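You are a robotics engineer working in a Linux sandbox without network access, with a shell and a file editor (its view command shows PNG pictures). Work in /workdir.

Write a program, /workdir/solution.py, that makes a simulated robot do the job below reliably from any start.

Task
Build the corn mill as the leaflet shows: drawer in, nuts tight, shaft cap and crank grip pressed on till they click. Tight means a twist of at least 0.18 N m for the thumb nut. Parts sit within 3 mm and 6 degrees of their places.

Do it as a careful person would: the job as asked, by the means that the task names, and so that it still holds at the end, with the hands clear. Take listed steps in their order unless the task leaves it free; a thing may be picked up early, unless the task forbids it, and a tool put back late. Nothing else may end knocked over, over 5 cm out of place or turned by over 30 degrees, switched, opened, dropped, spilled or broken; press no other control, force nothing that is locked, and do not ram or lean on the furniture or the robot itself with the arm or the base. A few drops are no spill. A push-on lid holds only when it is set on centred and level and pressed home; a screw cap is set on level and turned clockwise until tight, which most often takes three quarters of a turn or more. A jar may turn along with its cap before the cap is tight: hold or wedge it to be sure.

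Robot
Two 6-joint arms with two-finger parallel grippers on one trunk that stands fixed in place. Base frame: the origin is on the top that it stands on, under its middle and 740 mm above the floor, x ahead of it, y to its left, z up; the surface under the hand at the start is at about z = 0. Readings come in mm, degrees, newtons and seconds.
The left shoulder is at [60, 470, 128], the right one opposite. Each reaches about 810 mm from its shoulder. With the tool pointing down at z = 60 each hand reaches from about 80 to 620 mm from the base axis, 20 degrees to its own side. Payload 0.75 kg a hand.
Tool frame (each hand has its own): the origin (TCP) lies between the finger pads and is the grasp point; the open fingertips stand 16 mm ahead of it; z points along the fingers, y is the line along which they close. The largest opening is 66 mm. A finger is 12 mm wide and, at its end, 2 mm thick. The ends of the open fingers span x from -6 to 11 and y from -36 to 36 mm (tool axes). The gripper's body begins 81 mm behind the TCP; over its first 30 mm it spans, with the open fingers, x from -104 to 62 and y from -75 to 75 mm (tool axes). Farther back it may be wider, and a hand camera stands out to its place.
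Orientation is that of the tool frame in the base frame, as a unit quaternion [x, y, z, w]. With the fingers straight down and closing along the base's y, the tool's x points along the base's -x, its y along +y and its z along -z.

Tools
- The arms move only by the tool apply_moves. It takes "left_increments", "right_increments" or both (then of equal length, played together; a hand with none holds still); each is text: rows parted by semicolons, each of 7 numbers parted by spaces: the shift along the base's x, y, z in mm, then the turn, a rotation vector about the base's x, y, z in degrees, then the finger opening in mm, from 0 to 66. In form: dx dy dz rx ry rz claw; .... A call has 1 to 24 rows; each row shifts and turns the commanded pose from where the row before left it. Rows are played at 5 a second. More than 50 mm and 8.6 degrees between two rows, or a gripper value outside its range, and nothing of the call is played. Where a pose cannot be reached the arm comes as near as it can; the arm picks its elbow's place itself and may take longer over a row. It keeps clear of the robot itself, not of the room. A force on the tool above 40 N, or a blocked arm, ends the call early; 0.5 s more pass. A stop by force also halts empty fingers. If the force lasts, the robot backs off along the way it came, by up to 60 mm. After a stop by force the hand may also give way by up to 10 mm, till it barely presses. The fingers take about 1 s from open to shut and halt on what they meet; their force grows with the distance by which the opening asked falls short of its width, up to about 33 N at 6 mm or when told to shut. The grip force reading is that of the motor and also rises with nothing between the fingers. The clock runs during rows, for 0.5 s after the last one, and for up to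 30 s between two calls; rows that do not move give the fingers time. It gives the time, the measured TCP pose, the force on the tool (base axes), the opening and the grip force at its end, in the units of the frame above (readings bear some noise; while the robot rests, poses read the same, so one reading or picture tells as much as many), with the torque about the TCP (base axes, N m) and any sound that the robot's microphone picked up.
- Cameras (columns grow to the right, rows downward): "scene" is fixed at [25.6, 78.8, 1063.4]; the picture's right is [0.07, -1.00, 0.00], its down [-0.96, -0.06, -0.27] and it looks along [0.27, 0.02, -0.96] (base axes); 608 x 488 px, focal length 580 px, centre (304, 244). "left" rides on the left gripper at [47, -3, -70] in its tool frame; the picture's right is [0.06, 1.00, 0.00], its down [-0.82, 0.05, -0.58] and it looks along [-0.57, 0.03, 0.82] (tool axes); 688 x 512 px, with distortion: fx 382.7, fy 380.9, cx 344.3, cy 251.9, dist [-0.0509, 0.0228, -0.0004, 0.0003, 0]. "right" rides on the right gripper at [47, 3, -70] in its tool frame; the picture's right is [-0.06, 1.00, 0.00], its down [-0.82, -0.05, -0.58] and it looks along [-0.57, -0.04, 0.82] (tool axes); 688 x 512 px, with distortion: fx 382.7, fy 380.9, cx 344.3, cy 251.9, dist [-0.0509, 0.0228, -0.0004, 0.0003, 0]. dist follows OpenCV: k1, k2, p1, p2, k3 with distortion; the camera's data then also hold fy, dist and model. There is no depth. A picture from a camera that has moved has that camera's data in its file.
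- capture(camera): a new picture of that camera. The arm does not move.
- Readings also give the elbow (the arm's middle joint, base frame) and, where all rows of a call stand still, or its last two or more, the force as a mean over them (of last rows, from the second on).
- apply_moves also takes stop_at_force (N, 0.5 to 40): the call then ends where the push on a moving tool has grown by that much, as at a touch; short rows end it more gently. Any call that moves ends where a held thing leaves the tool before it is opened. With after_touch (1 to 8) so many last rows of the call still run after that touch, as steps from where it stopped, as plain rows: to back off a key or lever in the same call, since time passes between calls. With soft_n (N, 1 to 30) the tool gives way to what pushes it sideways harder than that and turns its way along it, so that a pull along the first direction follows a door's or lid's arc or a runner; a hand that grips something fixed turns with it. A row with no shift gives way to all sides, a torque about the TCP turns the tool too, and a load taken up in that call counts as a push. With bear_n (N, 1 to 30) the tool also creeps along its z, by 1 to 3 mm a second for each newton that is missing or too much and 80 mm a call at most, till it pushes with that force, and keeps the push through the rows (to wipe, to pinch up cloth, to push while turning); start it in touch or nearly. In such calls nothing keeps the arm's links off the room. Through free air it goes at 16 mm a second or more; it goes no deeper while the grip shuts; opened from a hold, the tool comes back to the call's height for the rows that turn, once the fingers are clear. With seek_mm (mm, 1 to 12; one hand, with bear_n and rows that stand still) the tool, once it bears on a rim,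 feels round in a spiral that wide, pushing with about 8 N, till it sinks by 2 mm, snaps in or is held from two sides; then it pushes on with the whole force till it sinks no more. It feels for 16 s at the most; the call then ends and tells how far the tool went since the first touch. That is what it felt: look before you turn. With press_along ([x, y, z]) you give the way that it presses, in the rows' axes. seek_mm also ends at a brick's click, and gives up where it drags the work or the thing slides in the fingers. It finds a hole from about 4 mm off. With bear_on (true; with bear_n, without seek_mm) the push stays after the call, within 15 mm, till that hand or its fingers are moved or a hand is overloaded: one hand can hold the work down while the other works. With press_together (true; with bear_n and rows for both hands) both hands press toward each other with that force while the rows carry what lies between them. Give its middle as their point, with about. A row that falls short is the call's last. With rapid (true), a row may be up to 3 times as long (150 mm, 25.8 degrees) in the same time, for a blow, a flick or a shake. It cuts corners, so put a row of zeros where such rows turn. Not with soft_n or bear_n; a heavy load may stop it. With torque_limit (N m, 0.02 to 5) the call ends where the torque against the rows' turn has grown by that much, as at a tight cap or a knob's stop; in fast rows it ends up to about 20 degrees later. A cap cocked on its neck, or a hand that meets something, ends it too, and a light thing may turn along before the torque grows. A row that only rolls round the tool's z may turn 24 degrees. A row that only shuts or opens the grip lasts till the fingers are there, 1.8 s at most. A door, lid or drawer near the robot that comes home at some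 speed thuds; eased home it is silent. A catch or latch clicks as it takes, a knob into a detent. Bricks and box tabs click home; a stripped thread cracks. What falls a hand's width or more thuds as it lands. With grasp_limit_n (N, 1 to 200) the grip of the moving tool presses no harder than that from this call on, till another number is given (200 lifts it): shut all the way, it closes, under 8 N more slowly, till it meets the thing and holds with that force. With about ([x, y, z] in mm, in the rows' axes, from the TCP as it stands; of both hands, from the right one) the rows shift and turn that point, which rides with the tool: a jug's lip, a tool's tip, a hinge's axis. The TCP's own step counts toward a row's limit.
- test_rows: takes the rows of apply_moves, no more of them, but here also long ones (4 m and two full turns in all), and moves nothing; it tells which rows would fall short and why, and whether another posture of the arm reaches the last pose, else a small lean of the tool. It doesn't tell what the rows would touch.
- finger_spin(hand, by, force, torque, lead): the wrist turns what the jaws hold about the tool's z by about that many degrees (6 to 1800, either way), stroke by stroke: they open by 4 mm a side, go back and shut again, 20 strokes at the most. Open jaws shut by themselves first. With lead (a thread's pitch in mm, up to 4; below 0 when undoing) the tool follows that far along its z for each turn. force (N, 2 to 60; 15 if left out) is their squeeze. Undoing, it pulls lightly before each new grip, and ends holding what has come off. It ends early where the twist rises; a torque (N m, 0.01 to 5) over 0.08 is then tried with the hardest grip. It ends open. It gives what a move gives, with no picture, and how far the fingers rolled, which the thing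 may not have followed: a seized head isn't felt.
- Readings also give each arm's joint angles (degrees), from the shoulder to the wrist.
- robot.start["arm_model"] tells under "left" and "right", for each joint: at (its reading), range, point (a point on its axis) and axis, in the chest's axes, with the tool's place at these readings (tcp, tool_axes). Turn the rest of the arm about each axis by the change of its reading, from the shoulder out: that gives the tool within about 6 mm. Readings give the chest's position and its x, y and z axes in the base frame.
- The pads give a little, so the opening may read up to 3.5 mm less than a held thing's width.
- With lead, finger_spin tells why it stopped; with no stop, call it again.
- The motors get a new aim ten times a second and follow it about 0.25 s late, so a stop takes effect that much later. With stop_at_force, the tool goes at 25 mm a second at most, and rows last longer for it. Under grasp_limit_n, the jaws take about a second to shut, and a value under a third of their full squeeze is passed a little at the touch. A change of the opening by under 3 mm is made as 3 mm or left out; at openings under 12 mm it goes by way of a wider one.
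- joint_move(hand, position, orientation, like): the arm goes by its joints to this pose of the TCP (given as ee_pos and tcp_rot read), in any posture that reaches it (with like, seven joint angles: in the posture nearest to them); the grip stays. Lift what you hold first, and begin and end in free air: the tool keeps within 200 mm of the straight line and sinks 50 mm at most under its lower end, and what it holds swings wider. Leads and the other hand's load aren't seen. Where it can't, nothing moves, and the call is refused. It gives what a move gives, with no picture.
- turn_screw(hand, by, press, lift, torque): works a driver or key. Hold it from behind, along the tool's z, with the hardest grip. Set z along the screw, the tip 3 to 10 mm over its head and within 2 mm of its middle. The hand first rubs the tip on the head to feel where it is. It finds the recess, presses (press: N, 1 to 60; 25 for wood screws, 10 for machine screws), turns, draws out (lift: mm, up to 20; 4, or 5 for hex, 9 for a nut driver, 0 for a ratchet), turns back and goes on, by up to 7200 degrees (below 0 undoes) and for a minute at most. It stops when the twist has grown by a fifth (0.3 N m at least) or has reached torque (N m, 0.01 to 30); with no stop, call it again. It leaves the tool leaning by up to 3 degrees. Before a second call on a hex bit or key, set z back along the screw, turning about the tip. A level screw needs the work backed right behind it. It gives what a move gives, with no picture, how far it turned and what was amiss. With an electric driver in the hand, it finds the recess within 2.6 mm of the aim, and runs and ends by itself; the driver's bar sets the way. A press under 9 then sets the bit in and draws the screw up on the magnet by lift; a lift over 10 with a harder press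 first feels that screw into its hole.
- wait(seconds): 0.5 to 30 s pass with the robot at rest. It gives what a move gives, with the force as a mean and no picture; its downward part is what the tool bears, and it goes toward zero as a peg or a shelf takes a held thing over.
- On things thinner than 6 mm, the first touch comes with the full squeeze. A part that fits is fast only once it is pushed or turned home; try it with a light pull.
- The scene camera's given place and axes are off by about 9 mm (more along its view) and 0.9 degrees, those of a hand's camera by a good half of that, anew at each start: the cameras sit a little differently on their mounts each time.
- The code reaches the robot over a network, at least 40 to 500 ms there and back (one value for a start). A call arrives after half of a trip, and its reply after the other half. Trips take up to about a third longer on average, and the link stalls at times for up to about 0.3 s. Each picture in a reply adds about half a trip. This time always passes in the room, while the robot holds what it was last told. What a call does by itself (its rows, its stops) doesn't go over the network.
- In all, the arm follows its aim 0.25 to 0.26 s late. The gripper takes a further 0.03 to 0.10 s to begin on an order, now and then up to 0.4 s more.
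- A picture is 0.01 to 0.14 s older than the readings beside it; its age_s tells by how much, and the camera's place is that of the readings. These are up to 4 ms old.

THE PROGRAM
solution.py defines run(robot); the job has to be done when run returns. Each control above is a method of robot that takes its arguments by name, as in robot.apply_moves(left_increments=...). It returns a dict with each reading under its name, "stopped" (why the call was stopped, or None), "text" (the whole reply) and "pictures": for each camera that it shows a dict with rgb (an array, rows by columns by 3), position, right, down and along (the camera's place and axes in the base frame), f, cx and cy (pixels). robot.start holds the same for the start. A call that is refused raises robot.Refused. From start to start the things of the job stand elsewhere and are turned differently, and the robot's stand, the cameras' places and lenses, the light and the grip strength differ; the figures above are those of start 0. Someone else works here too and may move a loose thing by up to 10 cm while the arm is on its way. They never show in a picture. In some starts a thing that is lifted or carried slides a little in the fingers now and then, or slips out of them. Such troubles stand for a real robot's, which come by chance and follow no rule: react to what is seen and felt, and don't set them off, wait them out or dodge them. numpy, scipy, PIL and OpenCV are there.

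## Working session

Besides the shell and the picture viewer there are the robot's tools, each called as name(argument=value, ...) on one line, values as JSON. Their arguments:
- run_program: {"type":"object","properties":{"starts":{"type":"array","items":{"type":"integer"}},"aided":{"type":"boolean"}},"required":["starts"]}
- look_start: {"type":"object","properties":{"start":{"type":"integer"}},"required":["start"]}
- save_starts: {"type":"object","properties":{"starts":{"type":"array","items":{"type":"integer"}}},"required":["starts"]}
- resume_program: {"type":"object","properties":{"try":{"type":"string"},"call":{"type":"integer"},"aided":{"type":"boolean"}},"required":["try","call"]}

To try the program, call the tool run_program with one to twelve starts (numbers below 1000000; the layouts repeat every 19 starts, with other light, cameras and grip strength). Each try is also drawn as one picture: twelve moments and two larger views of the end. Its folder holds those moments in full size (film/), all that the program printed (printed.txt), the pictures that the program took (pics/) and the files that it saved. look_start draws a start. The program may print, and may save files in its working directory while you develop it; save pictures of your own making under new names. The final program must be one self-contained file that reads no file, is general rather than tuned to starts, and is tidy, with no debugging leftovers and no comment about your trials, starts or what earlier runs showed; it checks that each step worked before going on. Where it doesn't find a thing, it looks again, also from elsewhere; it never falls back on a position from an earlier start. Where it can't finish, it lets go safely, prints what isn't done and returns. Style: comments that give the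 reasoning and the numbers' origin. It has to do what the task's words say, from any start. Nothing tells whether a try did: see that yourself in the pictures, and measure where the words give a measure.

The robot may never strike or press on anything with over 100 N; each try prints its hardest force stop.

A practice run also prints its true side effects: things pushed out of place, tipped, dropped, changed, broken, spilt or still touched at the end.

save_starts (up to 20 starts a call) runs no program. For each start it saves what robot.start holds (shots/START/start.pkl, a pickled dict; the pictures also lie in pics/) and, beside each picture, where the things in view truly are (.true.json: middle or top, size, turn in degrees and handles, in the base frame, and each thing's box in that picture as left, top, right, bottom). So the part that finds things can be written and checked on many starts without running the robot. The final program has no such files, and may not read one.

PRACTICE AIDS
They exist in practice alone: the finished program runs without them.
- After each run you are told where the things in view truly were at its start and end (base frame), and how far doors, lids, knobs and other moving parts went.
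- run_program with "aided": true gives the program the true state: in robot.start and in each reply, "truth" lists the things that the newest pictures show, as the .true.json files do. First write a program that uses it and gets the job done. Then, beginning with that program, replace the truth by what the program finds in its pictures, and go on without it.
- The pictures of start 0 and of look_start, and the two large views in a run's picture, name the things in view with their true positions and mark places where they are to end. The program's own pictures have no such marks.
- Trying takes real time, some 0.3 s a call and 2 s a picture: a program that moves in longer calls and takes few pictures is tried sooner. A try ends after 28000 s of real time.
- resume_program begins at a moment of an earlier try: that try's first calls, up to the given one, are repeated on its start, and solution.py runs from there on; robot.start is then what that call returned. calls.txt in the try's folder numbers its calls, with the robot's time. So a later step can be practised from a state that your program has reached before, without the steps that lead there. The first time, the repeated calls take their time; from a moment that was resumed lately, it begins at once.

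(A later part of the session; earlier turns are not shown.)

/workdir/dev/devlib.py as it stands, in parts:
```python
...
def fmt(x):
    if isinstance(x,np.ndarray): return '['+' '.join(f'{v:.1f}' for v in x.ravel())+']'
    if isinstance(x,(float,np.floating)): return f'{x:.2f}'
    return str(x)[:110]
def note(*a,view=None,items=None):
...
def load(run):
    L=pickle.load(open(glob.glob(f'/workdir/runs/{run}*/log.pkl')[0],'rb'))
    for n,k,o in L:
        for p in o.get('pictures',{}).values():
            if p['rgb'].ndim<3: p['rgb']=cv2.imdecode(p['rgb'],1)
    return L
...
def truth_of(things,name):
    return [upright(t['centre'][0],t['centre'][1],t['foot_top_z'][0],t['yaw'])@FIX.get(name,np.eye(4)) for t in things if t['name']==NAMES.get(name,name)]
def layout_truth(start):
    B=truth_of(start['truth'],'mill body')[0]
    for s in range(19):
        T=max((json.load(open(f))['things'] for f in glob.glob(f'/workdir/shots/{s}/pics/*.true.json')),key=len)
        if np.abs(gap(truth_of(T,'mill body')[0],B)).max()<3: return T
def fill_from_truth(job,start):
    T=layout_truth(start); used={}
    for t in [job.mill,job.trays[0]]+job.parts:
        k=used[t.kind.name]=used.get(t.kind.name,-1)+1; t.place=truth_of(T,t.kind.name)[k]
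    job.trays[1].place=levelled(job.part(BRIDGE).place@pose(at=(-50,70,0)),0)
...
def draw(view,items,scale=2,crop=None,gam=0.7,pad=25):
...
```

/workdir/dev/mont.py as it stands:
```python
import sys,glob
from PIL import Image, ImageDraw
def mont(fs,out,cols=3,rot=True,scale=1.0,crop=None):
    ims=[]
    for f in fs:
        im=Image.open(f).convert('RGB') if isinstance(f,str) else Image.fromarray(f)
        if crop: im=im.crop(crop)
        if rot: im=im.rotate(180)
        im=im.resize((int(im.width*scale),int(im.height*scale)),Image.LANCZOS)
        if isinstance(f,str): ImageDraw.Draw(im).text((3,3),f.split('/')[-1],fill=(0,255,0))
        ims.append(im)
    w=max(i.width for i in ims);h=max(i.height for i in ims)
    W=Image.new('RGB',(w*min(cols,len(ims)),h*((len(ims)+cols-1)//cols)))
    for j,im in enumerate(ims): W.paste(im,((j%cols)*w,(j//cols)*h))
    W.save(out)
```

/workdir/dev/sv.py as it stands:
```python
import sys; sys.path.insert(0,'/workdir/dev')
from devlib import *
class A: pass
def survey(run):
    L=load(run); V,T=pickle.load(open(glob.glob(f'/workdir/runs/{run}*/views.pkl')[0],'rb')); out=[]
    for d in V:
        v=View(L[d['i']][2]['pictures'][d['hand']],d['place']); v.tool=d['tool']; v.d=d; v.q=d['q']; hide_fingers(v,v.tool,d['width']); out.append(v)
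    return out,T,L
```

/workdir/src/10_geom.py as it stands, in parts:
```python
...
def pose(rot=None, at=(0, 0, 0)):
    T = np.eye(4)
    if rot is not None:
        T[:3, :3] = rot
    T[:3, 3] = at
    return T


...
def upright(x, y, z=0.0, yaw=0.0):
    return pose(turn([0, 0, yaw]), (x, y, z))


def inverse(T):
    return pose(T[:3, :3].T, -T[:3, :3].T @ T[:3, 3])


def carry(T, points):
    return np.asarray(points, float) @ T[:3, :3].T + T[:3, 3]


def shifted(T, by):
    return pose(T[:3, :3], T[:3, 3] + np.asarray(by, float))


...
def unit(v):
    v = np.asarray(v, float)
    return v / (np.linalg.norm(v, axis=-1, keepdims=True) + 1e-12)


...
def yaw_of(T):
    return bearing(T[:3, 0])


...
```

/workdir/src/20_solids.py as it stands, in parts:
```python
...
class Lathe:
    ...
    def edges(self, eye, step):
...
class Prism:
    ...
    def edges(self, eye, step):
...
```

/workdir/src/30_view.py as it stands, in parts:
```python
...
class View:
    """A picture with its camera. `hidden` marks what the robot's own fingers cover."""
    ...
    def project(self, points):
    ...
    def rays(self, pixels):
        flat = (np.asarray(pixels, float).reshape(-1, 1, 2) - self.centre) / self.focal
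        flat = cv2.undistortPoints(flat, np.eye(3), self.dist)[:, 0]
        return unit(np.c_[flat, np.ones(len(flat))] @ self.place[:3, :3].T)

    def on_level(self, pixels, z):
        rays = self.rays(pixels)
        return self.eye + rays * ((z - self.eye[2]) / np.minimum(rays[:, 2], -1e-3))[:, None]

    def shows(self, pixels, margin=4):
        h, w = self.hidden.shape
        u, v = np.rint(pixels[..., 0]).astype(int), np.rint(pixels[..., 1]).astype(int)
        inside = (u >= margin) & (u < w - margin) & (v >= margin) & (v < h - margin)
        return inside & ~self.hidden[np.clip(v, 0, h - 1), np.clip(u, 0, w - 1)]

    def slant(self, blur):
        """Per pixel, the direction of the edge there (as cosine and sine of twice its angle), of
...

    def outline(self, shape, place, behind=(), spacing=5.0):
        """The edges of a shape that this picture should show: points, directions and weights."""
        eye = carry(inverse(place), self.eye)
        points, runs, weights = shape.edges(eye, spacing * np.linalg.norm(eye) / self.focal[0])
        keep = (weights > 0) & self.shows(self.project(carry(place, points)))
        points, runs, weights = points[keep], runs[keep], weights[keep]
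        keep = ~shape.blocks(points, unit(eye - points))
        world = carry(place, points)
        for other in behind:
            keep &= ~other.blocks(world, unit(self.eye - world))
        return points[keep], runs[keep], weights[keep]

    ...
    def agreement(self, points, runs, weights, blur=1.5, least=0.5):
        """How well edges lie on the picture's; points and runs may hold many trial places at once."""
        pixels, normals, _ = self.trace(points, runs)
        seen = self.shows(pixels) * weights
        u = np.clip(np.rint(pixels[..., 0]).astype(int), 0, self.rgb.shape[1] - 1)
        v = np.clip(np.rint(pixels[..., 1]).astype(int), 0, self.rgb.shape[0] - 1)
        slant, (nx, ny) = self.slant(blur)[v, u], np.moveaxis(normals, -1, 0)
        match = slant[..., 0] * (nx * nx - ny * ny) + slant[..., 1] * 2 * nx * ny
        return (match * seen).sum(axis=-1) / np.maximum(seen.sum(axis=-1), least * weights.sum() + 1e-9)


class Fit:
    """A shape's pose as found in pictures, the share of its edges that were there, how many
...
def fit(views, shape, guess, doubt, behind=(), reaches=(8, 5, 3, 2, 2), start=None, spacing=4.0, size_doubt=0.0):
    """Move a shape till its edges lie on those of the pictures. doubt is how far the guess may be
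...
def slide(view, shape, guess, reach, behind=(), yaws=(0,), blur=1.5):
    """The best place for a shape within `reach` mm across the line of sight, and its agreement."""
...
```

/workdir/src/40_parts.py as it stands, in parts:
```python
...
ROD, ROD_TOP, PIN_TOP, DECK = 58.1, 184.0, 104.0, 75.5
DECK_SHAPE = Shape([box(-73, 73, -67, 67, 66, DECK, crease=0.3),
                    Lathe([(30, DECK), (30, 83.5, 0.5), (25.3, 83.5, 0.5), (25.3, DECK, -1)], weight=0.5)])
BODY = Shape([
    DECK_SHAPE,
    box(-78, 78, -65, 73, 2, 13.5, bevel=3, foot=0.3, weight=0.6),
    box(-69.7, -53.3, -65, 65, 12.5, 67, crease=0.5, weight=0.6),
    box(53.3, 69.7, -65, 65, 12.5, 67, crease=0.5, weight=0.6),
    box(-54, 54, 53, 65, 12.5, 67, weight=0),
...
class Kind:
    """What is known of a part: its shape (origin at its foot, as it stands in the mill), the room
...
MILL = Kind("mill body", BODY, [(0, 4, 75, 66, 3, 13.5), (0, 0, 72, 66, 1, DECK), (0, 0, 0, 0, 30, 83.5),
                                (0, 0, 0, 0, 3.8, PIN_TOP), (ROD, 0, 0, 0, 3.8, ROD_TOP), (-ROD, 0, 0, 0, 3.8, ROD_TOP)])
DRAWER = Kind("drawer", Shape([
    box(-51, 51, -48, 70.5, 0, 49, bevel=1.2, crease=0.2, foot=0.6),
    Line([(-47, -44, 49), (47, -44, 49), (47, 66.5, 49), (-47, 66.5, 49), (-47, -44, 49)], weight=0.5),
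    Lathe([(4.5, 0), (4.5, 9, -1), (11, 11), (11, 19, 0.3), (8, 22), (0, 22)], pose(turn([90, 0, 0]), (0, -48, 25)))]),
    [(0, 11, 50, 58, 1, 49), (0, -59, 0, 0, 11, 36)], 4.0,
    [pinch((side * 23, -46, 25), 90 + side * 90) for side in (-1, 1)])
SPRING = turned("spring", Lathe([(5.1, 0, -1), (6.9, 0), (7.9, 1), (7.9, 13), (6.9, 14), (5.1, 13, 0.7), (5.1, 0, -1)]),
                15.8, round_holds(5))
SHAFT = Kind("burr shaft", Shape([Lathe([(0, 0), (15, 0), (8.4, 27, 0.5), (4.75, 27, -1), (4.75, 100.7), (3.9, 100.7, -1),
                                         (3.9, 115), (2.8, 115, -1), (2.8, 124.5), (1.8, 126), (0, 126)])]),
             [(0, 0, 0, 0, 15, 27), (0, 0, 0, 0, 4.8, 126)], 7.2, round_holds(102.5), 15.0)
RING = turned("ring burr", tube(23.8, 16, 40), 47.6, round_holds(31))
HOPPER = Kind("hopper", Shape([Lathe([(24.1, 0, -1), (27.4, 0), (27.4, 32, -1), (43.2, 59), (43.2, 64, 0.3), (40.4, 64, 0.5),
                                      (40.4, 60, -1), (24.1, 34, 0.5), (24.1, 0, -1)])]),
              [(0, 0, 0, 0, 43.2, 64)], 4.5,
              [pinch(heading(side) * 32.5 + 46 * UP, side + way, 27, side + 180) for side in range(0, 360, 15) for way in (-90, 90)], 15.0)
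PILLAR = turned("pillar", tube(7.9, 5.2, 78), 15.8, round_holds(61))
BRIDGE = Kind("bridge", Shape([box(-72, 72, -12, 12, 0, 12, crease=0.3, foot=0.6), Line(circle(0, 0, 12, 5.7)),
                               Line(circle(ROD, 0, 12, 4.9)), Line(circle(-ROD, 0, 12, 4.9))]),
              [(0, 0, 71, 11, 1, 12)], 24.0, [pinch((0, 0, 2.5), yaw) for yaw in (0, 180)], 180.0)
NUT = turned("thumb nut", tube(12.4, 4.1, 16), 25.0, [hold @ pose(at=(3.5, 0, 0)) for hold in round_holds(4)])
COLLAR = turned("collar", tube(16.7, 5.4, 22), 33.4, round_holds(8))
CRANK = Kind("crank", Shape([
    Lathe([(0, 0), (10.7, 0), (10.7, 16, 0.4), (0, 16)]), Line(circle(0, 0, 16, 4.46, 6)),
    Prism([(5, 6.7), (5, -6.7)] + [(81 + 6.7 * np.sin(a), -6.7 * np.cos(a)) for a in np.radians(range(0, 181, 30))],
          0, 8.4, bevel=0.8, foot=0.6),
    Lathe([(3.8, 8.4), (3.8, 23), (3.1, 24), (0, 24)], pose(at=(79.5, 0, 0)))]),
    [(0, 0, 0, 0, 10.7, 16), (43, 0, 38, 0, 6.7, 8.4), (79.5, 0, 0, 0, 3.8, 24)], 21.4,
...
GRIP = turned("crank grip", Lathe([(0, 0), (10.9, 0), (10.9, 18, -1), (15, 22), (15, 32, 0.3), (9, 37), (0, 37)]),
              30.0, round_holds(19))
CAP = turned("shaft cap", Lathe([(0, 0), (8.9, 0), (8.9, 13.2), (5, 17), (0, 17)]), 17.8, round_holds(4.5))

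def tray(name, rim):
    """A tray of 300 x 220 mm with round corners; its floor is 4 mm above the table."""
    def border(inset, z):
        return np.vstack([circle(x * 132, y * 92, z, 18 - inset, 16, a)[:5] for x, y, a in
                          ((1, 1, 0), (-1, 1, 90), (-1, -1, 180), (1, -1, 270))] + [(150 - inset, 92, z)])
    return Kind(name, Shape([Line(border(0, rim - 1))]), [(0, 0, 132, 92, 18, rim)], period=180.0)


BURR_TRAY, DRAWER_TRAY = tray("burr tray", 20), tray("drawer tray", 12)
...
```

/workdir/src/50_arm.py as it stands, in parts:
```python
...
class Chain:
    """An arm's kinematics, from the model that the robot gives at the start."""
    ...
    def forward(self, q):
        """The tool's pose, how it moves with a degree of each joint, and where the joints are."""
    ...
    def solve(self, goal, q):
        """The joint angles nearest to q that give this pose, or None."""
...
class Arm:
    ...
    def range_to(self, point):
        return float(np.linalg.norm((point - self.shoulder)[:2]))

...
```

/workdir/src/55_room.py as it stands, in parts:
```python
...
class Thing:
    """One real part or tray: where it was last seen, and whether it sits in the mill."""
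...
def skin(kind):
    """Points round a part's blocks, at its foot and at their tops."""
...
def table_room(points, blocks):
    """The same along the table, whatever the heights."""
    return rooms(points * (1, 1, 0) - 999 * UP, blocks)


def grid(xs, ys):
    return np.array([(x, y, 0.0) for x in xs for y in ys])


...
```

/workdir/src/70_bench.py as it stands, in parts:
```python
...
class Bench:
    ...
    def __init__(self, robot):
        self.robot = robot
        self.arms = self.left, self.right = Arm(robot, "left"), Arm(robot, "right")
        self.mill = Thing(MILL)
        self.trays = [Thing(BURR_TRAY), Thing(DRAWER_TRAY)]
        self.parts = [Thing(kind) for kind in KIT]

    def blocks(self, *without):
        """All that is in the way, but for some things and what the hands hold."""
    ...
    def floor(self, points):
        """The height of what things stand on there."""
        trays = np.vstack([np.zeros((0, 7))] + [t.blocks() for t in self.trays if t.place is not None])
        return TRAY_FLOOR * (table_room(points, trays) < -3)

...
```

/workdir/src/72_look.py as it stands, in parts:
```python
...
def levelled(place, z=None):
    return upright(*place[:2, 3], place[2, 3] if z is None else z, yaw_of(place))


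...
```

```bash
cd /workdir && python3 - <<'E'
import sys; sys.path.insert(0,'/workdir/dev')
from sv import *
for n in range(19):
    s=pickle.load(open(f'shots/{n}/start.pkl','rb')); o=[]
    for h in ('left','right'):
        v=View(s['pictures'][h]); c=v.smooth[::3,::3].reshape(-1,3)+4
        F=np.c_[np.log(c[:,0]/c[:,1]),np.log(c[:,2]/c[:,1]),np.log(c[:,1])]
        k=(F[:,0]-F[:,1]>.55)&(F[:,0]-F[:,1]<1.2)&(F[:,2]>4.3)
        o.append(np.r_[np.median(F[k],0),k.mean()])
    print(n,*o, np.round(s['left_ee_pos']),np.round(s['right_ee_pos']))
E
```

```text
0 [ 0.34 -0.49  4.89  0.24] [ 0.34 -0.47  4.95  0.35] [271. 100. 292.] [ 350. -228.  247.]
1 [ 0.43 -0.44  4.78  0.46] [ 0.36 -0.46  4.74  0.29] [283.  55. 279.] [ 317. -273.  320.]
2 [ 0.33 -0.51  4.81  0.25] [ 0.33 -0.49  4.86  0.29] [328. 128. 246.] [ 326. -136.  278.]
3 [ 0.36 -0.49  4.58  0.22] [ 0.32 -0.46  4.83  0.26] [335. 111. 245.] [ 315. -160.  277.]
4 [ 0.28 -0.42  4.49  0.23] [ 0.34 -0.49  4.87  0.28] [397. 471. 273.] [ 311. -279.  279.]
5 [ 0.41 -0.48  4.75  0.25] [ 0.39 -0.53  4.67  0.27] [340.  94. 245.] [ 305. -176.  247.]
6 [ 0.4  -0.52  4.66  0.24] [ 0.36 -0.49  4.71  0.3 ] [320. 148. 246.] [ 308. -171.  246.]
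7 [ 0.36 -0.49  4.87  0.26] [ 0.33 -0.47  4.82  0.32] [286.  33. 245.] [ 343. -239.  247.]
8 [ 0.36 -0.47  4.51  0.25] [ 0.35 -0.47  4.67  0.27] [397. 470. 302.] [ 300. -292.  307.]
9 [ 0.33 -0.46  4.77  0.25] [ 0.34 -0.46  4.92  0.26] [286.  33. 245.] [ 305. -178.  247.]
10 [ 0.35 -0.47  5.01  0.24] [ 0.29 -0.46  4.91  0.33] [287.  26. 245.] [ 352. -302.  248.]
11 [ 0.36 -0.46  4.73  0.28] [ 0.39 -0.46  4.72  0.35] [273.  93. 290.] [ 304. -180.  246.]
12 [ 0.34 -0.47  4.83  0.27] [ 0.31 -0.46  4.69  0.3 ] [330. 125. 246.] [ 328. -127.  246.]
13 [ 0.36 -0.49  4.59  0.24] [ 0.38 -0.5   4.77  0.29] [342.  86. 245.] [ 307. -176.  292.]
14 [ 0.3  -0.47  4.99  0.3 ] [ 0.32 -0.51  4.99  0.33] [339.  94. 245.] [ 300. -186.  247.]
15 [ 0.32 -0.43  4.74  0.24] [ 0.41 -0.45  4.7   0.3 ] [333. 116. 271.] [ 310. -168.  247.]
16 [ 0.31 -0.42  4.74  0.24] [ 0.34 -0.41  4.78  0.3 ] [321. 146. 246.] [ 330. -123.  246.]
17 [ 0.35 -0.49  4.43  0.11] [ 0.34 -0.5   4.66  0.23] [301. 470. 323.] [ 290. -302.  328.]
18 [ 0.31 -0.52  4.86  0.26] [ 0.32 -0.48  4.99  0.31] [328. 130. 246.] [ 323. -140.  245.]
```

```bash
cd /workdir && python3 - <<'E'
import sys; sys.path.insert(0,'/workdir/dev')
from sv import *
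V,T,L=survey('023_start20'); ims=[]
P=truth_of(T,'burr tray')[0]
for v in (V[6],V[7]):
    f=fit([v],BURR_TRAY.shape,P,[8,8,1,.5,.5,2],(),(12,8,5,3,2)); print(f.share,gap(f.place,P))
    ims.append(draw(v,[(BURR_TRAY.shape,f.place)],2,None,.9)[::-1,::-1][400:1024,250:1150])
P=upright(370,290,0,0)
for v in (V[1],V[3]):
    f=fit([v],DRAWER_TRAY.shape,P,[8,8,1,.5,.5,2],(),(12,8,5,3,2)); print(f.share,gap(f.place,P))
    ims.append(draw(v,[(DRAWER_TRAY.shape,f.place)],2,None,.9)[::-1,::-1][400:1024,350:1250])
mont(ims,'/tmp/a.png',2,False,.8)
E
```

```text
0.6744733830564681 [ 4.8   0.53 -2.23  0.16  1.52  0.55]
0.5925300966643288 [ 5.44  2.56 -1.6  -0.44 -0.17  0.13]
0.49807764917558095 [-0.39 -4.7  -0.31  0.43 -0.35  0.05]
0.5911363230493003 [-1.42 -8.83 -0.57  0.03 -0.04 -0.48]
```

View /tmp/a.png

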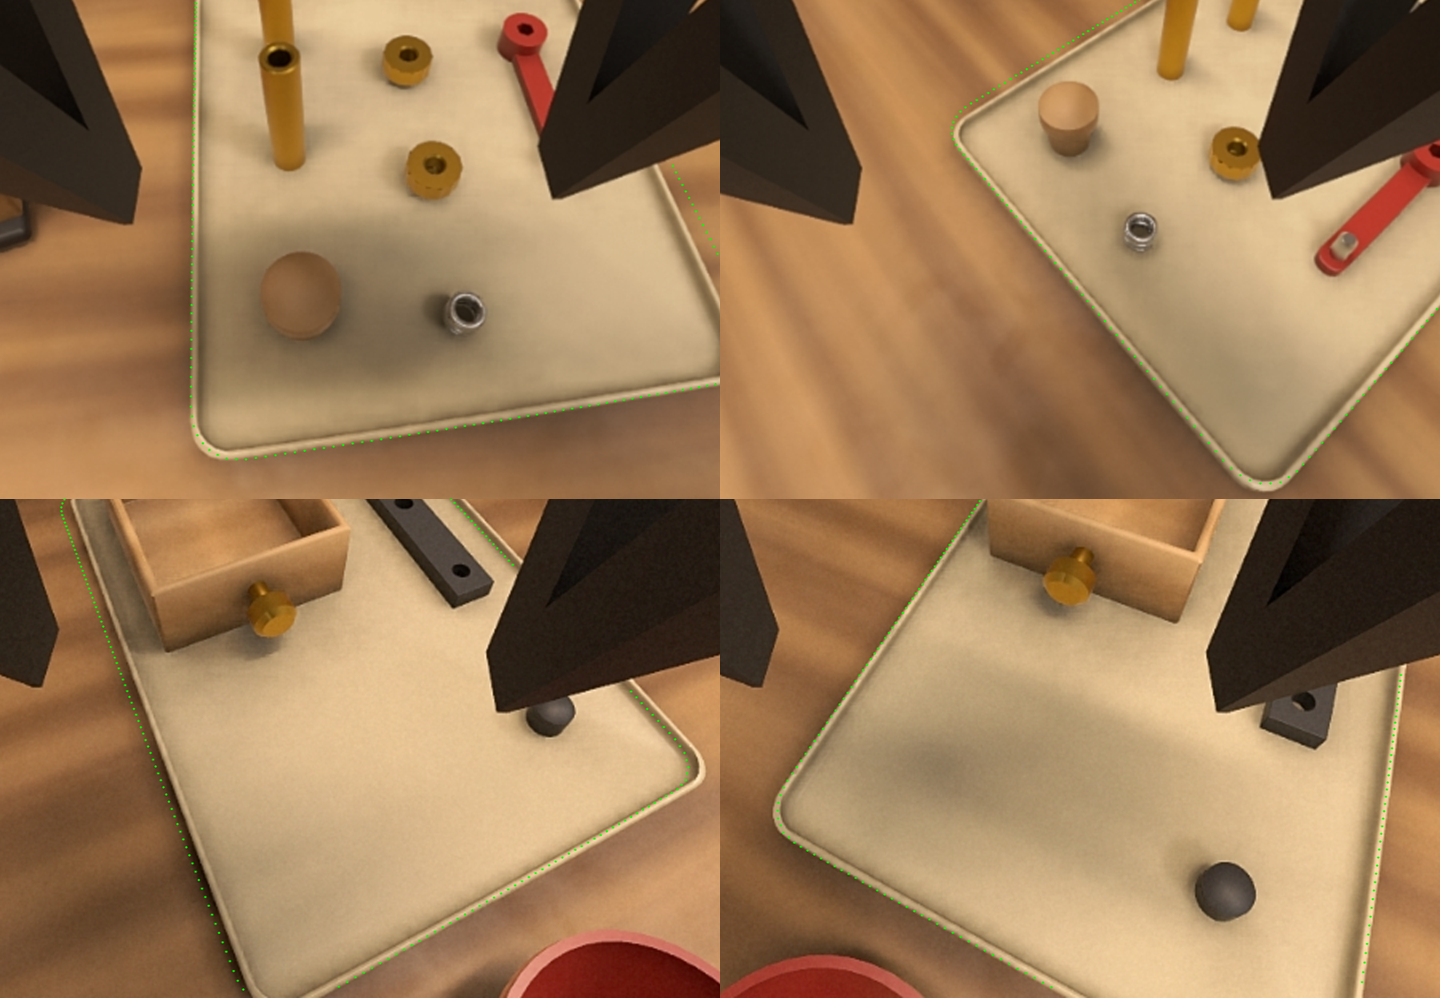

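```bash
cd /workdir && python3 - <<'E'
p='src/30_view.py'; s=open(p).read()
s=s.replace('''    def outline(self, shape, place, behind=(), spacing=5.0):
        """The edges of a shape that this picture should show: points, directions and weights."""
        eye = carry(inverse(place), self.eye)
        points, runs, weights = shape.edges(eye, spacing * np.linalg.norm(eye) / self.focal[0])
        keep = (weights > 0) & self.shows(self.project(carry(place, points)))
''','''    @functools.cached_property
    def tint(self):
        """Per pixel ln(red / green), ln(blue / green) and ln(green). The camera's colour cast, and
        half of its exposure, are taken out by bringing the table's wood to one colour."""
        red, green, blue = np.moveaxis(np.log(self.smooth + 4), 2, 0)
        tint = np.dstack([red - green, blue - green, green])
        wood = (np.abs(red - blue - 0.88) < 0.3) & (green > 4.3)
        if wood.mean() > 0.08:
            tint -= ((np.median(tint[wood], axis=0) - (0.35, -0.47, 4.9)) * (1, 1, 0.5)).astype(np.float32)
        return tint

    def coloured(self, colour):
        least, most = np.array(colour, float).T
        return cv2.inRange(self.tint, least, most) > 0

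    def read(self, image, pixels):
        u, v = np.rint(pixels[..., 0]).astype(int), np.rint(pixels[..., 1]).astype(int)
        return image[np.clip(v, 0, image.shape[0] - 1), np.clip(u, 0, image.shape[1] - 1)]

    def cover(self, shape, place):
        """The pixels within a shape's convex outline."""
        points = self.outline(shape, place, (), 8.0, False)[0]
        points = carry(place, points)
        points = points[unit(points - self.eye) @ self.place[:3, 2] > 0.55]
        mask = np.zeros(self.hidden.shape, np.uint8)
        if len(points) > 2:
            cv2.fillConvexPoly(mask, cv2.convexHull(np.rint(self.project(points)).astype(np.int32)), 1)
        return mask > 0

    def pixels_of(self, shape, place):
        """Some hundred of the pixels that a shape fills."""
        v, u = np.nonzero(self.cover(shape, place) & ~self.hidden)
        pixels = np.c_[u, v][::1 + len(u) // 400]
        if not len(pixels):
            return pixels
        return pixels[shape.at(place).blocks(np.tile(self.eye, (len(pixels), 1)), self.rays(pixels))]

    def outline(self, shape, place, behind=(), spacing=5.0, framed=True):
        """The edges of a shape that this picture should show: points, directions and weights."""
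        eye = carry(inverse(place), self.eye)
        points, runs, weights = shape.edges(eye, spacing * np.linalg.norm(eye) / self.focal[0])
        keep = (weights > 0) & (self.shows(self.project(carry(place, points))) | (not framed))
''')
s=s.replace('''        h, w = self.hidden.shape
        u, v = np.rint(pixels[..., 0]).astype(int), np.rint(pixels[..., 1]).astype(int)
        inside = (u >= margin) & (u < w - margin) & (v >= margin) & (v < h - margin)
        return inside & ~self.hidden[np.clip(v, 0, h - 1), np.clip(u, 0, w - 1)]
''','''        (h, w), u, v = self.hidden.shape, pixels[..., 0], pixels[..., 1]
        return (u >= margin) & (u < w - margin) & (v >= margin) & (v < h - margin) & ~self.read(self.hidden, pixels)
''')
s=s.replace('''        u = np.clip(np.rint(pixels[..., 0]).astype(int), 0, self.rgb.shape[1] - 1)
        v = np.clip(np.rint(pixels[..., 1]).astype(int), 0, self.rgb.shape[0] - 1)
        slant, (nx, ny) = self.slant(blur)[v, u], np.moveaxis(normals, -1, 0)
''','''        slant, (nx, ny) = self.read(self.slant(blur), pixels), np.moveaxis(normals, -1, 0)
''')
open(p,'w').write(s)

p='src/40_parts.py'; s=open(p).read()
a=s.index('def tray(name'); b=s.index('TRAY_FLOOR')
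s=s[:a]+'TRAY = Kind("tray", None, [(0, 0, 132, 92, 18, 12)], period=180.0)\n'+s[b:]
open(p,'w').write(s)
p='src/70_bench.py'; s=open(p).read()
s=s.replace("[Thing(BURR_TRAY), Thing(DRAWER_TRAY)]","[Thing(TRAY), Thing(TRAY)]    # right, left")
open(p,'w').write(s)
p='dev/devlib.py'; s=open(p).read()
s=s.replace('''for t in [job.mill,job.trays[0]]+job.parts:''','''job.trays[0].place=truth_of(T,'burr tray')[0]
    for t in [job.mill]+job.parts:''').replace("T=layout_truth(start); used={}\n    job","T=layout_truth(start); used={}\n    job")
open(p,'w').write(s)
E
cat > src/75_find.py <<'E'


# ---------------------------------------------------------------------------------------- finding

# Colours are ranges of a picture's tint.
RED = [(0.65, 9), (-1.0, 0.3), (0, 9)]
BRASS = [(0.2, 0.65), (-9, -0.72), (3.8, 9)]
WOOD = [(0.24, 0.56), (-0.72, -0.33), (3.8, 9)]
BLACK = [(-0.1, 0.32), (-0.36, 0.1), (0, 4.62)]
STEEL = [(-0.05, 0.3), (-0.38, 0.05), (3.6, 5.3)]
WHITE = [(-0.1, 0.24), (-0.33, 0.05), (4.6, 9)]
CREAM = [(-0.05, 0.24), (-0.4, -0.15), (4.6, 9)]
# For each kind its colour, and a patch by which it is noticed: colour, middle and width. The most
# telling kinds come first, since what is found is not looked at again for the others.
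LOOKS = {MILL: (BLACK, BLACK, (0, 0, DECK), 100), HOPPER: (RED, RED, (0, 0, 45), 70), DRAWER: (WOOD, BRASS, (0, -62, 25), 18),
         BRIDGE: (BLACK, BLACK, (0, 0, 8), 22), CRANK: (RED, RED, (0, 0, 10), 20), RING: (STEEL, STEEL, (0, 0, 25), 40),
         SHAFT: (STEEL, STEEL, (0, 0, 12), 20), PILLAR: (BRASS, BRASS, (0, 0, 40), 14), NUT: (BRASS, BRASS, (0, 0, 9), 22),
         GRIP: (WOOD, WOOD, (0, 0, 25), 24), COLLAR: (WHITE, WHITE, (0, 0, 13), 28), CAP: (BLACK, BLACK, (0, 0, 9), 15),
         SPRING: (STEEL, STEEL, (0, 0, 8), 14)}


def stances(kind):
    """A thing's poses on a level top, so finely turned that its far end moves by 8 mm a step."""
    far = np.linalg.norm(skin(kind)[:, :2] - LOOKS[kind][2][:2], axis=1).max()
    return [upright(0, 0, 0, yaw) for yaw in ([0] if kind.round else np.arange(0, kind.period, 460 / far))]


def scan(view, kind, shape, poses, floor, allowed, blur=1.5, most=6):
    """The places where a picture best shows a shape: its edges are tried, in each of the poses,
    wherever the kind's patch of colour may be."""
    _, colour, patch, width = LOOKS[kind]
    step = int(1.5 * blur + 0.5)
    mask = cv2.blur((view.coloured(colour) & ~view.hidden).astype(np.float32), (int(1.2 * width),) * 2)
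    v, u = np.nonzero((mask > 0.35)[::step, ::step])
    hits = []
    for stance in poses if len(u) else ():
        mark = carry(stance, patch)
        if not hits or abs(mark[2] - height) > 1:
            height, pixels = mark[2], step * np.c_[u, v]
            spots = view.on_level(pixels, height + floor(view.on_level(pixels, height)))
            spots = spots[(np.linalg.norm(spots - view.eye, axis=1) < 560) & allowed(spots)]
            cells = np.unique(np.floor(spots[:, :2] / 80), axis=0, return_inverse=True)[1].ravel()
        for cell in np.unique(cells):
            here = spots[cells == cell]
            middle = here.mean(axis=0)
            place = shifted(stance, middle - mark)
            points, runs, weights = view.outline(shape, place, (), 5 * blur, False)
            score = view.agreement(carry(place, points) + (here - middle)[:, None], runs @ place[:3, :3].T, weights, blur, 0.7)
            for _ in range(2):
                k = score.argmax()
                hits.append((score[k], shifted(stance, here[k] - mark)))
                score[np.linalg.norm(here - here[k], axis=1) < width] = -1
    return distinct([hit for hit in hits if hit[0] > 0.06], kind)[:most]


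def distinct(hits, kind):
    """The hits by merit, without those that repeat a better one."""
    kept = []
    for merit, place in sorted(hits, key=lambda hit: -hit[0])[:60]:
        steps = (gap(place, other) for _, other in kept)
        if not any(np.linalg.norm(s[:3]) < 10 and np.linalg.norm(s[3:]) < 20 for s in steps):
            kept.append((merit, place))
    return kept


def weigh(views, kind, guess):
    """How much speaks for a thing at about this place, and the place as the best picture has it.
    Edges that are there count for it and missing ones against; its colour has to be right."""
    merit, best = 0.0, Fit(guess)
    for view in views:
        if len(view.outline(kind.shape, guess, (), 4.0)[0]) < 12:
            continue
        start = slide(view, kind.shape, guess, 5)[0]
        found = fit([view], kind.shape, guess, (3, 3, 1.5, 0.7, 0.7, 4), (), (4, 3, 2), start)
        pixels = view.pixels_of(kind.shape, found.place)
        colour = view.read(view.coloured(LOOKS[kind][0]), pixels).mean() if len(pixels) else 0.0
        size = len(view.outline(kind.shape, found.place, (), 4.0)[0]) / len(view.outline(kind.shape, found.place, (), 4.0, False)[0])
        merit += size * (found.share * min(1.0, colour / 0.6) - 0.5)
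        best = max(best, found, key=lambda f: f.count)
    return merit, best.place


def find_tray(views, side):
    """A tray's place on one side of the table: where a 300 x 220 mm window has the most cream
    within it and the most wood round it."""
    xs, ys = np.arange(60, 640, 4), side * np.arange(-60, 620, 4)
    points = grid(xs, ys) + 8 * UP
    cream, wood, seen = np.zeros((3, len(points)), np.float32)
    for view in views:
        pixels = view.project(points)
        shown = view.shows(pixels) & (unit(points - view.eye) @ view.place[:3, 2] > 0.6)
        cream += shown * view.read(view.coloured(CREAM), pixels)
        wood += shown * view.read(view.coloured(WOOD), pixels)
        seen += shown
    cream, wood = ((a / np.maximum(seen, 1)).reshape(len(xs), len(ys)) for a in (cream, wood))
    window, best = grid(np.arange(-200, 201, 4), side * np.arange(-200, 201, 4)), (0.3, None)
    for yaw in np.arange(-90, 90, 1.5):
        beyond = table_room(window, Thing(TRAY, upright(0, 0, 0, yaw)).blocks()).reshape(101, 101)
        inside, around = (beyond < 0).astype(np.float32), (np.abs(beyond - 12) < 12).astype(np.float32)
        score = sum(cv2.filter2D(image, -1, kernel / inside.sum(), borderType=cv2.BORDER_CONSTANT)
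                    for image, kernel in ((cream - wood, inside), (wood, around)))
        i, j = np.unravel_index(score.argmax(), score.shape)
        if score[i, j] > best[0]:
            best = (score[i, j], upright(xs[i], ys[j], 0, yaw))
    note("tray", side, best[0], best[1] is not None and np.r_[best[1][:2, 3], yaw_of(best[1])])
    return best[1]


def lettering(view, place):
    """How much more gold there is on the deck's front, over the opening, than on its back."""
    strips = [view.project(carry(place, grid(range(-30, 31), side * np.arange(42, 60)) + DECK * UP)) for side in (-1, 1)]
    if not all(view.shows(strip).mean() > 0.6 for strip in strips):
        return 0.0
    gold = view.tint[..., 0] - view.tint[..., 1] > 0.62
    return np.subtract(*(view.read(gold, strip[view.shows(strip)]).mean() for strip in strips))


class Finder(Lookout):
    """Searches the table for things whose places are not known."""

    def sweep(self, near):
        """Points of the table to look at, by their distance from a first one, each with the hand
        that is nearer to it."""
        points = grid(range(130, 440, 150), range(-520, 530, 210))
        points = [near * np.array([1.0, 1.0, 0.0])] + sorted(points, key=lambda p: np.linalg.norm(p - near))
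        return [(min(self.arms, key=lambda arm: arm.range_to(p) + 60 * (arm is self.right)), p) for p in points]

    def spot_mill(self, view):
        """The mill's place in a picture, for all that is known turned by half a turn, or None."""
        hits = scan(view, MILL, DECK_SHAPE, [upright(0, 0, 0, yaw) for yaw in range(0, 180, 6)],
                    lambda p: 0.0, lambda p: p[:, 0] > 80, 3.0, 4)
        best = Fit(None)
        for _, guess in hits:
            for yaw in (0, 180):
                place = guess @ upright(0, 0, 0, yaw)
                found = fit([view], BODY, place, (15, 15, 15, 4, 4, 6), (), (12, 10, 8, 5, 3, 2), None, 6)
                if found.count > 80 and found.share > best.share:
                    best = found
            if best.share > 0.8:
                break
        note("spot mill", best.share, best.count, view=view, items=[(BODY, best.place, ())] if best.count else [])
        return best.place if best.share > 0.62 else None

    def detect(self, views, thing, allowed):
        """Look for one part in some pictures of the same ground."""
        kind = thing.kind
        hits = distinct([hit for view in views for hit in scan(view, kind, kind.shape, stances(kind), self.floor, allowed)], kind)
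        weighed = [weigh(views, kind, place) for _, place in hits[:6]]
        merit, place = max(weighed, key=lambda w: w[0], default=(0.0, None))
        note("detect " + kind.name, np.array([w[0] * 10 for w in weighed]), place is not None and place[:3, 3])
        if merit > 0.2:
            thing.place = levelled(place, float(self.floor(place[None, :3, 3])[0]))
            for view in views:
                view.hidden |= view.cover(kind.shape, place)
E
cat > dev/tf.py <<'E'
import sys; sys.path.insert(0,'/workdir/dev')
from sv import *
import devlib
class RB: pass
devlib.note=lambda *a,**k:None
for n in map(int,sys.argv[1:]):
    V,T,L=survey(f'023_start{n}'); rb=RB(); rb.start=L[0][2]; job=Job(rb); t=time.time()
    B=truth_of(T,'mill body')[0]; P=job.spot_mill(V[0])
    print(n,'mill',None if P is None else gap(P,B),'letter',None if P is None else round(lettering(V[0],P),2),f'{time.time()-t:.0f}s',end=' ')
    job.mill.place=B; sets={-1:[V[k] for k in (5,6,7)],1:[V[k] for k in (1,2,3)]}
    job.trays[0].place=find_tray(sets[-1],-1); job.trays[1].place=find_tray(sets[1],1)
    tr=[truth_of(T,'burr tray')[0],levelled(truth_of(T,'bridge')[0]@pose(at=(-50,70,0)),0)]
    print('trays',[None if a.place is None else gap(a.place,b)[[0,1,5]] for a,b in zip(job.trays,tr)],f'{time.time()-t:.0f}s')
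    for side,views in sets.items():
        for v in views: v.hidden|=v.cover(BODY,B)
        out=[]
        for kind in LOOKS:
            for th in job.parts:
                if th.kind is kind:
                    log=[]; devlib.note=lambda *a,**k:log.append(a); old=th.place; th.place=None
                    job.detect(views,th,lambda p:(p[:,0]<530)&(p[:,0]>60)&(p[:,1]*side>-30))
                    w=np.sort(log[0][1])[::-1][:2]; tt=[x for x in truth_of(T,kind.name) if x[1,3]*side>0]
                    if th.place is None: s='-' if not tt else 'MISSED'
                    else:
                        e=min([np.linalg.norm(gap(th.place,x)[:2]) for x in tt],default=999); s=f'{e:.0f}' if e<14 else f'WRONG{th.at}'
                    if tt or s!='-' or (len(w) and w[0]>0): out.append(f'{kind.name[-6:]}:{s}{fmt(w)}')
        print('  ',' '.join(out),f'{time.time()-t:.0f}s')
    devlib.note=lambda *a,**k:None
E
(python3 dev/tf.py 19 20 > /tmp/1.txt 2>&1 & python3 dev/tf.py 21 22 > /tmp/2.txt 2>&1; wait; cat /tmp/1.txt /tmp/2.txt)
```

```text
19 mill [10.42 -4.13  1.01 -0.32 -2.34  1.59] letter 0.38 2s trays [array([-5. ,  1. , -0.5]), array([-8., -4.,  0.])] 3s
   crank:8[7.2 0.1] g burr:8[3.7 -4.6]  shaft:7[10.6 -3.1] pillar:6[13.1 9.0] pillar:6[9.0 1.9] mb nut:6[8.4 4.1] mb nut:6[4.1] k grip:6[6.4 -5.8] collar:6[9.1 -0.2] spring:6[9.7 -0.7] 27s
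   hopper:7[10.1 -11.2] drawer:4[5.9 -5.6] bridge:7[12.0 9.0] ft cap:7[10.0 0.4] spring:-[1.2 -0.7] 42s
20 mill None letter None 1s trays [array([8., 1., 0.]), array([-10. , -10. ,  -1.5])] 2s
   crank:6[7.8 0.4] g burr:7[3.9 -4.2]  shaft:7[3.7 -5.3] pillar:6[12.7 10.8] pillar:6[11.2 -4.2] mb nut:7[6.7 5.9] mb nut:7[5.9] k grip:6[9.8 -5.7] collar:7[6.4 -4.2] spring:7[8.5 1.3] 29s
   hopper:6[4.2 -3.8] drawer:10[9.4 -3.6] bridge:12[10.9 10.7] collar:-[1.0 -0.7] ft cap:9[7.9 -0.3] spring:WRONG[512.75 375.74   0.  ][2.2 0.4] 41s
21 mill [16.84  7.53  2.06  1.59 -3.43  1.65] letter 0.0 2s trays [array([2., 2., 0.]), array([-6.23, -9.86, -2.  ])] 3s
   crank:1[10.4 0.2] g burr:2[4.2 1.0]  shaft:1[11.2 3.6] pillar:1[9.7 7.5] pillar:1[7.5 -1.9] mb nut:1[10.0 9.3] mb nut:1[9.3] k grip:0[7.3 -2.4] collar:1[9.9 -0.2] spring:1[11.0 0.5] 24s
   hopper:8[6.0 -4.4] drawer:11[4.8 -5.1] bridge:12[13.0 12.9] ft cap:10[14.5 -0.5] spring:-[0.7 -0.7] 36s
22 mill None letter None 2s trays [array([ 6. , -2. , -1.5]), array([ 6., -2.,  0.])] 3s
   crank:5[10.1 0.2] g burr:6[4.6 -4.6]  shaft:6[11.7 -6.5] pillar:6[9.4 8.0] pillar:7[8.0 -0.5] mb nut:6[11.9 9.1] mb nut:5[9.1 -10.6] k grip:6[8.7 -5.3] collar:7[10.5 -1.9] spring:4[10.7 -1.5] 26s
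   hopper:MISSED[-3.7 -4.3] drawer:11[6.3 -4.5] bridge:9[13.5 13.4] ft cap:8[15.0 -0.6] spring:-[0.7 -4.6] 48s
```

```bash
cd /workdir && python3 - <<'E'
import sys; sys.path.insert(0,'/workdir/dev')
from sv import *
ims=[]
for n in (20,22):
    V,T,L=survey(f'023_start{n}'); v=V[0]; B=truth_of(T,'mill body')[0]
    hits=scan(v, MILL, DECK_SHAPE, [upright(0, 0, 0, yaw) for yaw in range(0, 180, 6)], lambda p: 0.0, lambda p: p[:, 0] > 80, 3.0, 6)
    for s,P in hits: print(n,round(s,2),gap(P,B))
    ims.append(draw(v,[(DECK_SHAPE,hits[0][1])],1,None,.9)[::-1,::-1].copy())
    ims.append((v.coloured(BLACK)[::-1,::-1,None]*np.ones(3)*255).astype('uint8'))
mont(ims,'/tmp/a.png',4,False,.6)
E
```

```text
20 0.35 [-0.83  1.7   0.    0.    0.   -2.  ]
20 0.3 [  1.85  11.05  -0.     0.     0.   100.  ]
20 0.24 [12.37 -1.67  0.    0.    0.   88.  ]
20 0.23 [-4.2   5.91  0.    0.    0.   70.  ]
20 0.22 [ -1.18   8.48   0.     0.     0.   160.  ]
20 0.22 [-4.51 12.58 -0.    0.    0.   10.  ]
22 0.31 [  -9.09   14.23    0.     -0.     -0.   -179.  ]
22 0.3 [-3.73 13.6   0.    0.    0.   85.  ]
22 0.16 [-11.72   6.96   0.     0.     0.   115.  ]
22 0.16 [  -4.99   93.26    0.     -0.     -0.   -155.  ]
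22 0.15 [ -9.09  14.23   0.     0.     0.   157.  ]
22 0.15 [-49.94   4.62   0.     0.     0.   115.  ]
```

View /tmp/a.png

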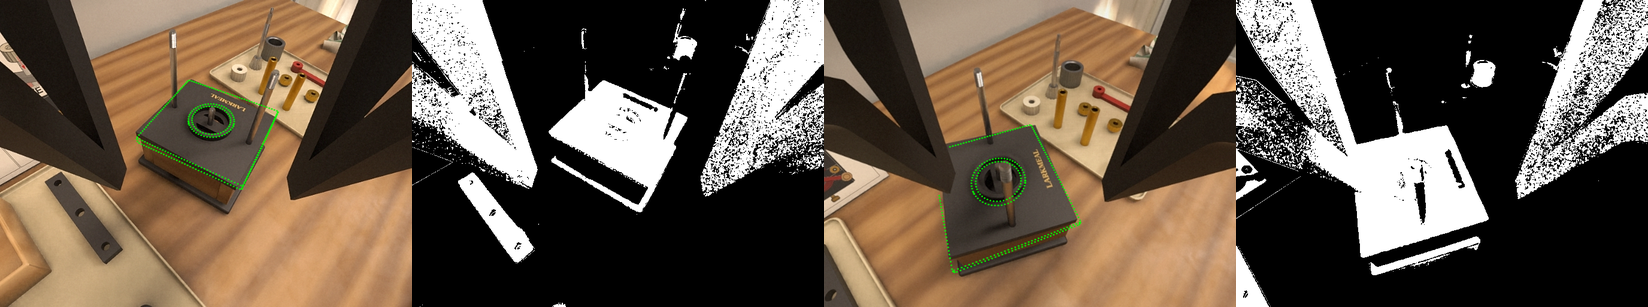

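```bash
cd /workdir && cat runs/022*/notes.txt | grep -v "^.*mill\|held" | cut -c1-190 | head -50; python3 - <<'E'
import sys; sys.path.insert(0,'/workdir/dev')
from devlib import *
s=pickle.load(open('shots/2/start.pkl','rb')); ch=Chain(s,'left')
X=[];Y=[]
for run in ('022','021','020','012'):
    L=load(run); prev=None
    for n,k,o in L:
        if 'left_joint angles' not in o: continue
        q=np.array(o['left_joint angles'])[JOINTS]; w=np.r_[o['left_force'],np.array(o['left_wrist_torque'])*1000]
        T,J,_=ch.forward(q); q=q+np.linalg.pinv(J[:3])@(np.array(o['left_ee_pos'])-T[:3,3])
        Jr=J.copy(); Jr[:3]=np.degrees(J[:3]); tau=Jr.T@w/1000
        if prev is not None and n=='apply_moves' and 'left_increments' in k and not o['stopped'] and not prev[2]:
            d=np.array([r.split() for r in k['left_increments'].split(';')],float)[:,:6].sum(0)
            if np.abs(d).max()<6:
                X.append(np.linalg.solve(J,d)-(q-prev[0])); Y.append(tau-prev[1])
        prev=(q,tau,o.get('stopped'))
X=np.array(X);Y=np.array(Y); print(len(X))
for j in range(6):
    k=(X[:,j]@Y[:,j])/(X[:,j]@X[:,j]); print(j,round(k,3),'Nm/deg  sdX',X[:,j].std().round(2),'res',(Y[:,j]-k*X[:,j]).std().round(3))
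E
```

```text
892 press [3.3 1.3 226.8] ord 215.93 [-0.2 -0.5 18.5] 17.10 crank [185.0, 213.0] y60 t2 t cap [207.0, 224.0] y-44 t1
894 press [3.1 1.5 226.2] ord 213.43 [0.0 0.6 20.8] 17.10 crank [185.0, 213.0] y60 t2 t cap [206.0, 223.0] y-44 t1
896 press [3.5 1.7 226.1] ord 210.93 [-0.2 1.0 23.4] 17.10 crank [185.0, 213.0] y60 t2 t cap [206.0, 223.0] y-44 t1
898 press [3.4 1.7 226.0] ord 208.43 [-0.2 -1.4 26.3] 17.10 crank [185.0, 213.0] y60 t2 t cap [206.0, 223.0] y-44 t1
900 press [3.4 1.6 225.2] ord 205.93 [0.0 -1.4 29.2] 17.10 crank [185.0, 213.0] y60 t2 t cap [206.0, 223.0] y-43 t1
902 press [3.7 1.8 223.4] ord 203.43 [0.8 -0.6 30.9] 17.10 crank [185.0, 213.0] y60 t2 t cap [206.0, 223.0] y-43 t1
904 press [4.0 2.0 222.2] ord 200.93 [-0.2 -1.4 29.0] 16.80 crank [185.0, 213.0] y61 t2 t cap [206.0, 223.0] y-43 t1
906 press [4.5 1.9 220.2] ord 198.43 [0.5 -0.3 31.5] 16.80 crank [188.0, 212.0] y61 t0 t cap [206.0, 223.0] y-43 t1
908 press [4.5 1.9 220.0] ord 195.93 [1.2 -0.8 37.9] 16.80 crank [188.0, 212.0] y61 t0 t cap [206.0, 223.0] y-43 t1
912 free [1.7 0.5 242.3] ord 243.23 [-4.5 7.0 -5.8] 26.90 crank [185.0, 213.0] y62 t2 t cap [206.0, 223.0] y-42 t0
913 == STATE cap 913 t 1212.90
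918 sight crank grip 0.77 69 [-0.3 -2.2 0.1 -0.0 0.0 -0.0]
939 sight crank grip 0.71 60 [1.0 -1.7 -0.2 -0.0 0.0 -0.0]
957 over [-0.4 0.3 -0.4 -0.1 0.1 0.0]
960 gate 13 -3.19 [-0.5 0.2 6.8 -0.1 0.2 -0.0] [-1.3 3.2 0.6]
964 seat -2.35 [-0.4 0.3 -2.4 -0.1 -0.1 -0.1] [5.5 -12.0 6.9]
965 seated at [-0.2 -0.4 -2.2 -0.0 -0.3 -0.2]
966 grip on [64.8 -38.0 228.8] ord 233.63 [5.5 -12.0 6.9] 28.30 crank [184.0, 213.0] y59 t3  grip [195.0, 232.0] y151 t0
966 == STATE grip on 966 t 1287.80
968 press [64.5 -38.5 228.3] ord 231.13 [4.7 -11.6 6.6] 28.30 crank [184.0, 213.0] y59 t3  grip [194.0, 232.0] y151 t1
970 press [64.5 -38.5 227.3] ord 228.63 [5.4 -11.4 7.4] 28.30 crank [184.0, 213.0] y60 t3  grip [193.0, 231.0] y151 t1
972 press [64.7 -38.6 226.9] ord 226.13 [4.9 -10.5 9.2] 28.30 crank [183.0, 214.0] y60 t4  grip [193.0, 230.0] y151 t1
974 press [64.9 -38.9 226.3] ord 223.63 [4.9 -10.3 11.1] 28.30 crank [183.0, 214.0] y60 t4  grip [192.0, 230.0] y152 t1
976 press [64.8 -39.2 225.7] ord 221.13 [4.1 -9.7 13.2] 28.30 crank [182.0, 214.0] y59 t4  grip [192.0, 229.0] y152 t1
978 press [64.9 -39.3 225.2] ord 218.63 [3.2 -8.7 14.7] 28.30 crank [182.0, 214.0] y59 t5  grip [191.0, 229.0] y152 t1
980 press [64.6 -39.8 224.8] ord 216.13 [2.8 -9.0 16.3] 28.30 crank [181.0, 214.0] y59 t5  grip [191.0, 229.0] y152 t2
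982 press [65.0 -39.9 224.1] ord 213.63 [2.3 -6.3 18.1] 28.30 crank [181.0, 214.0] y59 t5  grip [190.0, 228.0] y152 t2
984 press [66.0 -40.1 223.0] ord 211.13 [2.3 -7.3 18.3] 28.30 crank [180.0, 214.0] y59 t6  grip [188.0, 228.0] y152 t5
986 press [66.1 -40.2 222.7] ord 208.63 [2.3 -7.1 20.1] 28.30 crank [180.0, 215.0] y59 t6  grip [187.0, 228.0] y152 t6
990 free [64.8 -41.5 266.1] ord 267.31 [-3.6 11.8 -6.6] 39.50 crank [184.0, 213.0] y59 t3  grip [192.0, 231.0] y152 t3
992 TRUE meal drawer [-0.7 -17.6 38.0] [13.0, 62.0] yaw 0.00 tilt 0
992 TRUE burr shaft [0.1 -0.2 153.0] [90.0, 216.0] yaw -1.00 tilt 1
992 TRUE ring burr [-0.6 1.1 96.0] [76.0, 116.0] yaw 4.00 tilt 0
992 TRUE hopper [-0.6 1.1 118.0] [86.0, 150.0] yaw -75.00 tilt 0
992 TRUE brass pillar [58.7 0.7 115.0] [76.0, 154.0] yaw -156.00 tilt 0
992 TRUE brass pillar [-58.1 -0.1 115.0] [76.0, 154.0] yaw 21.00 tilt 0
992 TRUE shaft collar [0.1 -0.2 177.0] [166.0, 188.0] yaw 37.00 tilt 0
992 TRUE crank [32.9 -20.0 199.0] [184.0, 213.0] yaw 59.00 tilt 3
992 TRUE thumb nut [58.4 -0.2 174.0] [166.0, 182.0] yaw 173.00 tilt 0
992 TRUE thumb nut [-57.8 0.9 174.0] [166.0, 182.0] yaw -22.00 tilt 0
992 TRUE crank grip [68.4 -41.6 211.0] [192.0, 231.0] yaw 152.00 tilt 3
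992 TRUE shaft cap [1.1 -0.4 215.0] [206.0, 223.0] yaw -45.00 tilt 1
120
0 -0.802 Nm/deg  sdX 0.13 res 0.311
1 -1.684 Nm/deg  sdX 0.25 res 0.754
2 -3.185 Nm/deg  sdX 0.17 res 1.249
3 -0.32 Nm/deg  sdX 0.16 res 0.17
4 -0.469 Nm/deg  sdX 0.2 res 0.619
5 -0.055 Nm/deg  sdX 0.21 res 0.043
```

```bash
cd /workdir && ls runs/022*/ runs/022*/film start0 start0/pics; cat start0/pics/000_scene.json | head -c 600; echo; python3 -c "
import json
T=json.load(open('shots/2/pics/000_scene.true.json'))
print({k:v for k,v in T.items() if k!='things'})
for t in T['things'][:3]: print(t)
print(set(k for t in T['things'] for k in t))"
```

```text
runs/022_start2/:
calls.txt
dbg
film
film.png
fits.pkl
log.pkl
notes.txt
pics
printed.txt
solution.py
state_913.pkl
state_966.pkl

runs/022_start2/film:
00_1126s.png
01_1199s.png
02_1202s.png
03_1205s.png
04_1208s.png
05_1213s.png
06_1289s.png
07_1292s.png
08_1295s.png
09_1298s.png
10_1304s.png
11_1304s.png

start0:
pics

start0/pics:
000_left.json
000_left.png
000_right.json
000_right.png
000_scene.json
000_scene.png
{"position": [25.6, 78.8, 1063.4], "right": [0.0654, -0.9979, 0.0], "down": [-0.9604, -0.0629, -0.2714], "along": [0.2709, 0.0177, -0.9625], "f": 580.2, "cx": 304.0, "cy": 244.0, "age_s": 0.042}
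{'time_s': 0.0}
{'name': 'mill body', 'centre': [351.0, 132.0, 92.0], 'size': [156.0, 140.0, 184.0], 'yaw': -78.0, 'tilt': 0, 'foot_top_z': [0.0, 184.0], 'box': [191, 181, 328, 336]}
{'name': 'meal drawer', 'centre': [427.0, 425.0, 29.0], 'size': [102.0, 141.0, 49.0], 'yaw': -91.0, 'tilt': 0, 'foot_top_z': [4.0, 53.0], 'box': [128, 195, 216, 252]}
{'name': 'burr spring', 'centre': [260.0, -130.0, 11.0], 'size': [16.0, 16.0, 14.0], 'yaw': -90.0, 'tilt': 0, 'foot_top_z': [4.0, 18.0], 'box': [371, 388, 385, 404]}
{'centre', 'foot_top_z', 'name', 'yaw', 'box', 'tilt', 'size'}
```

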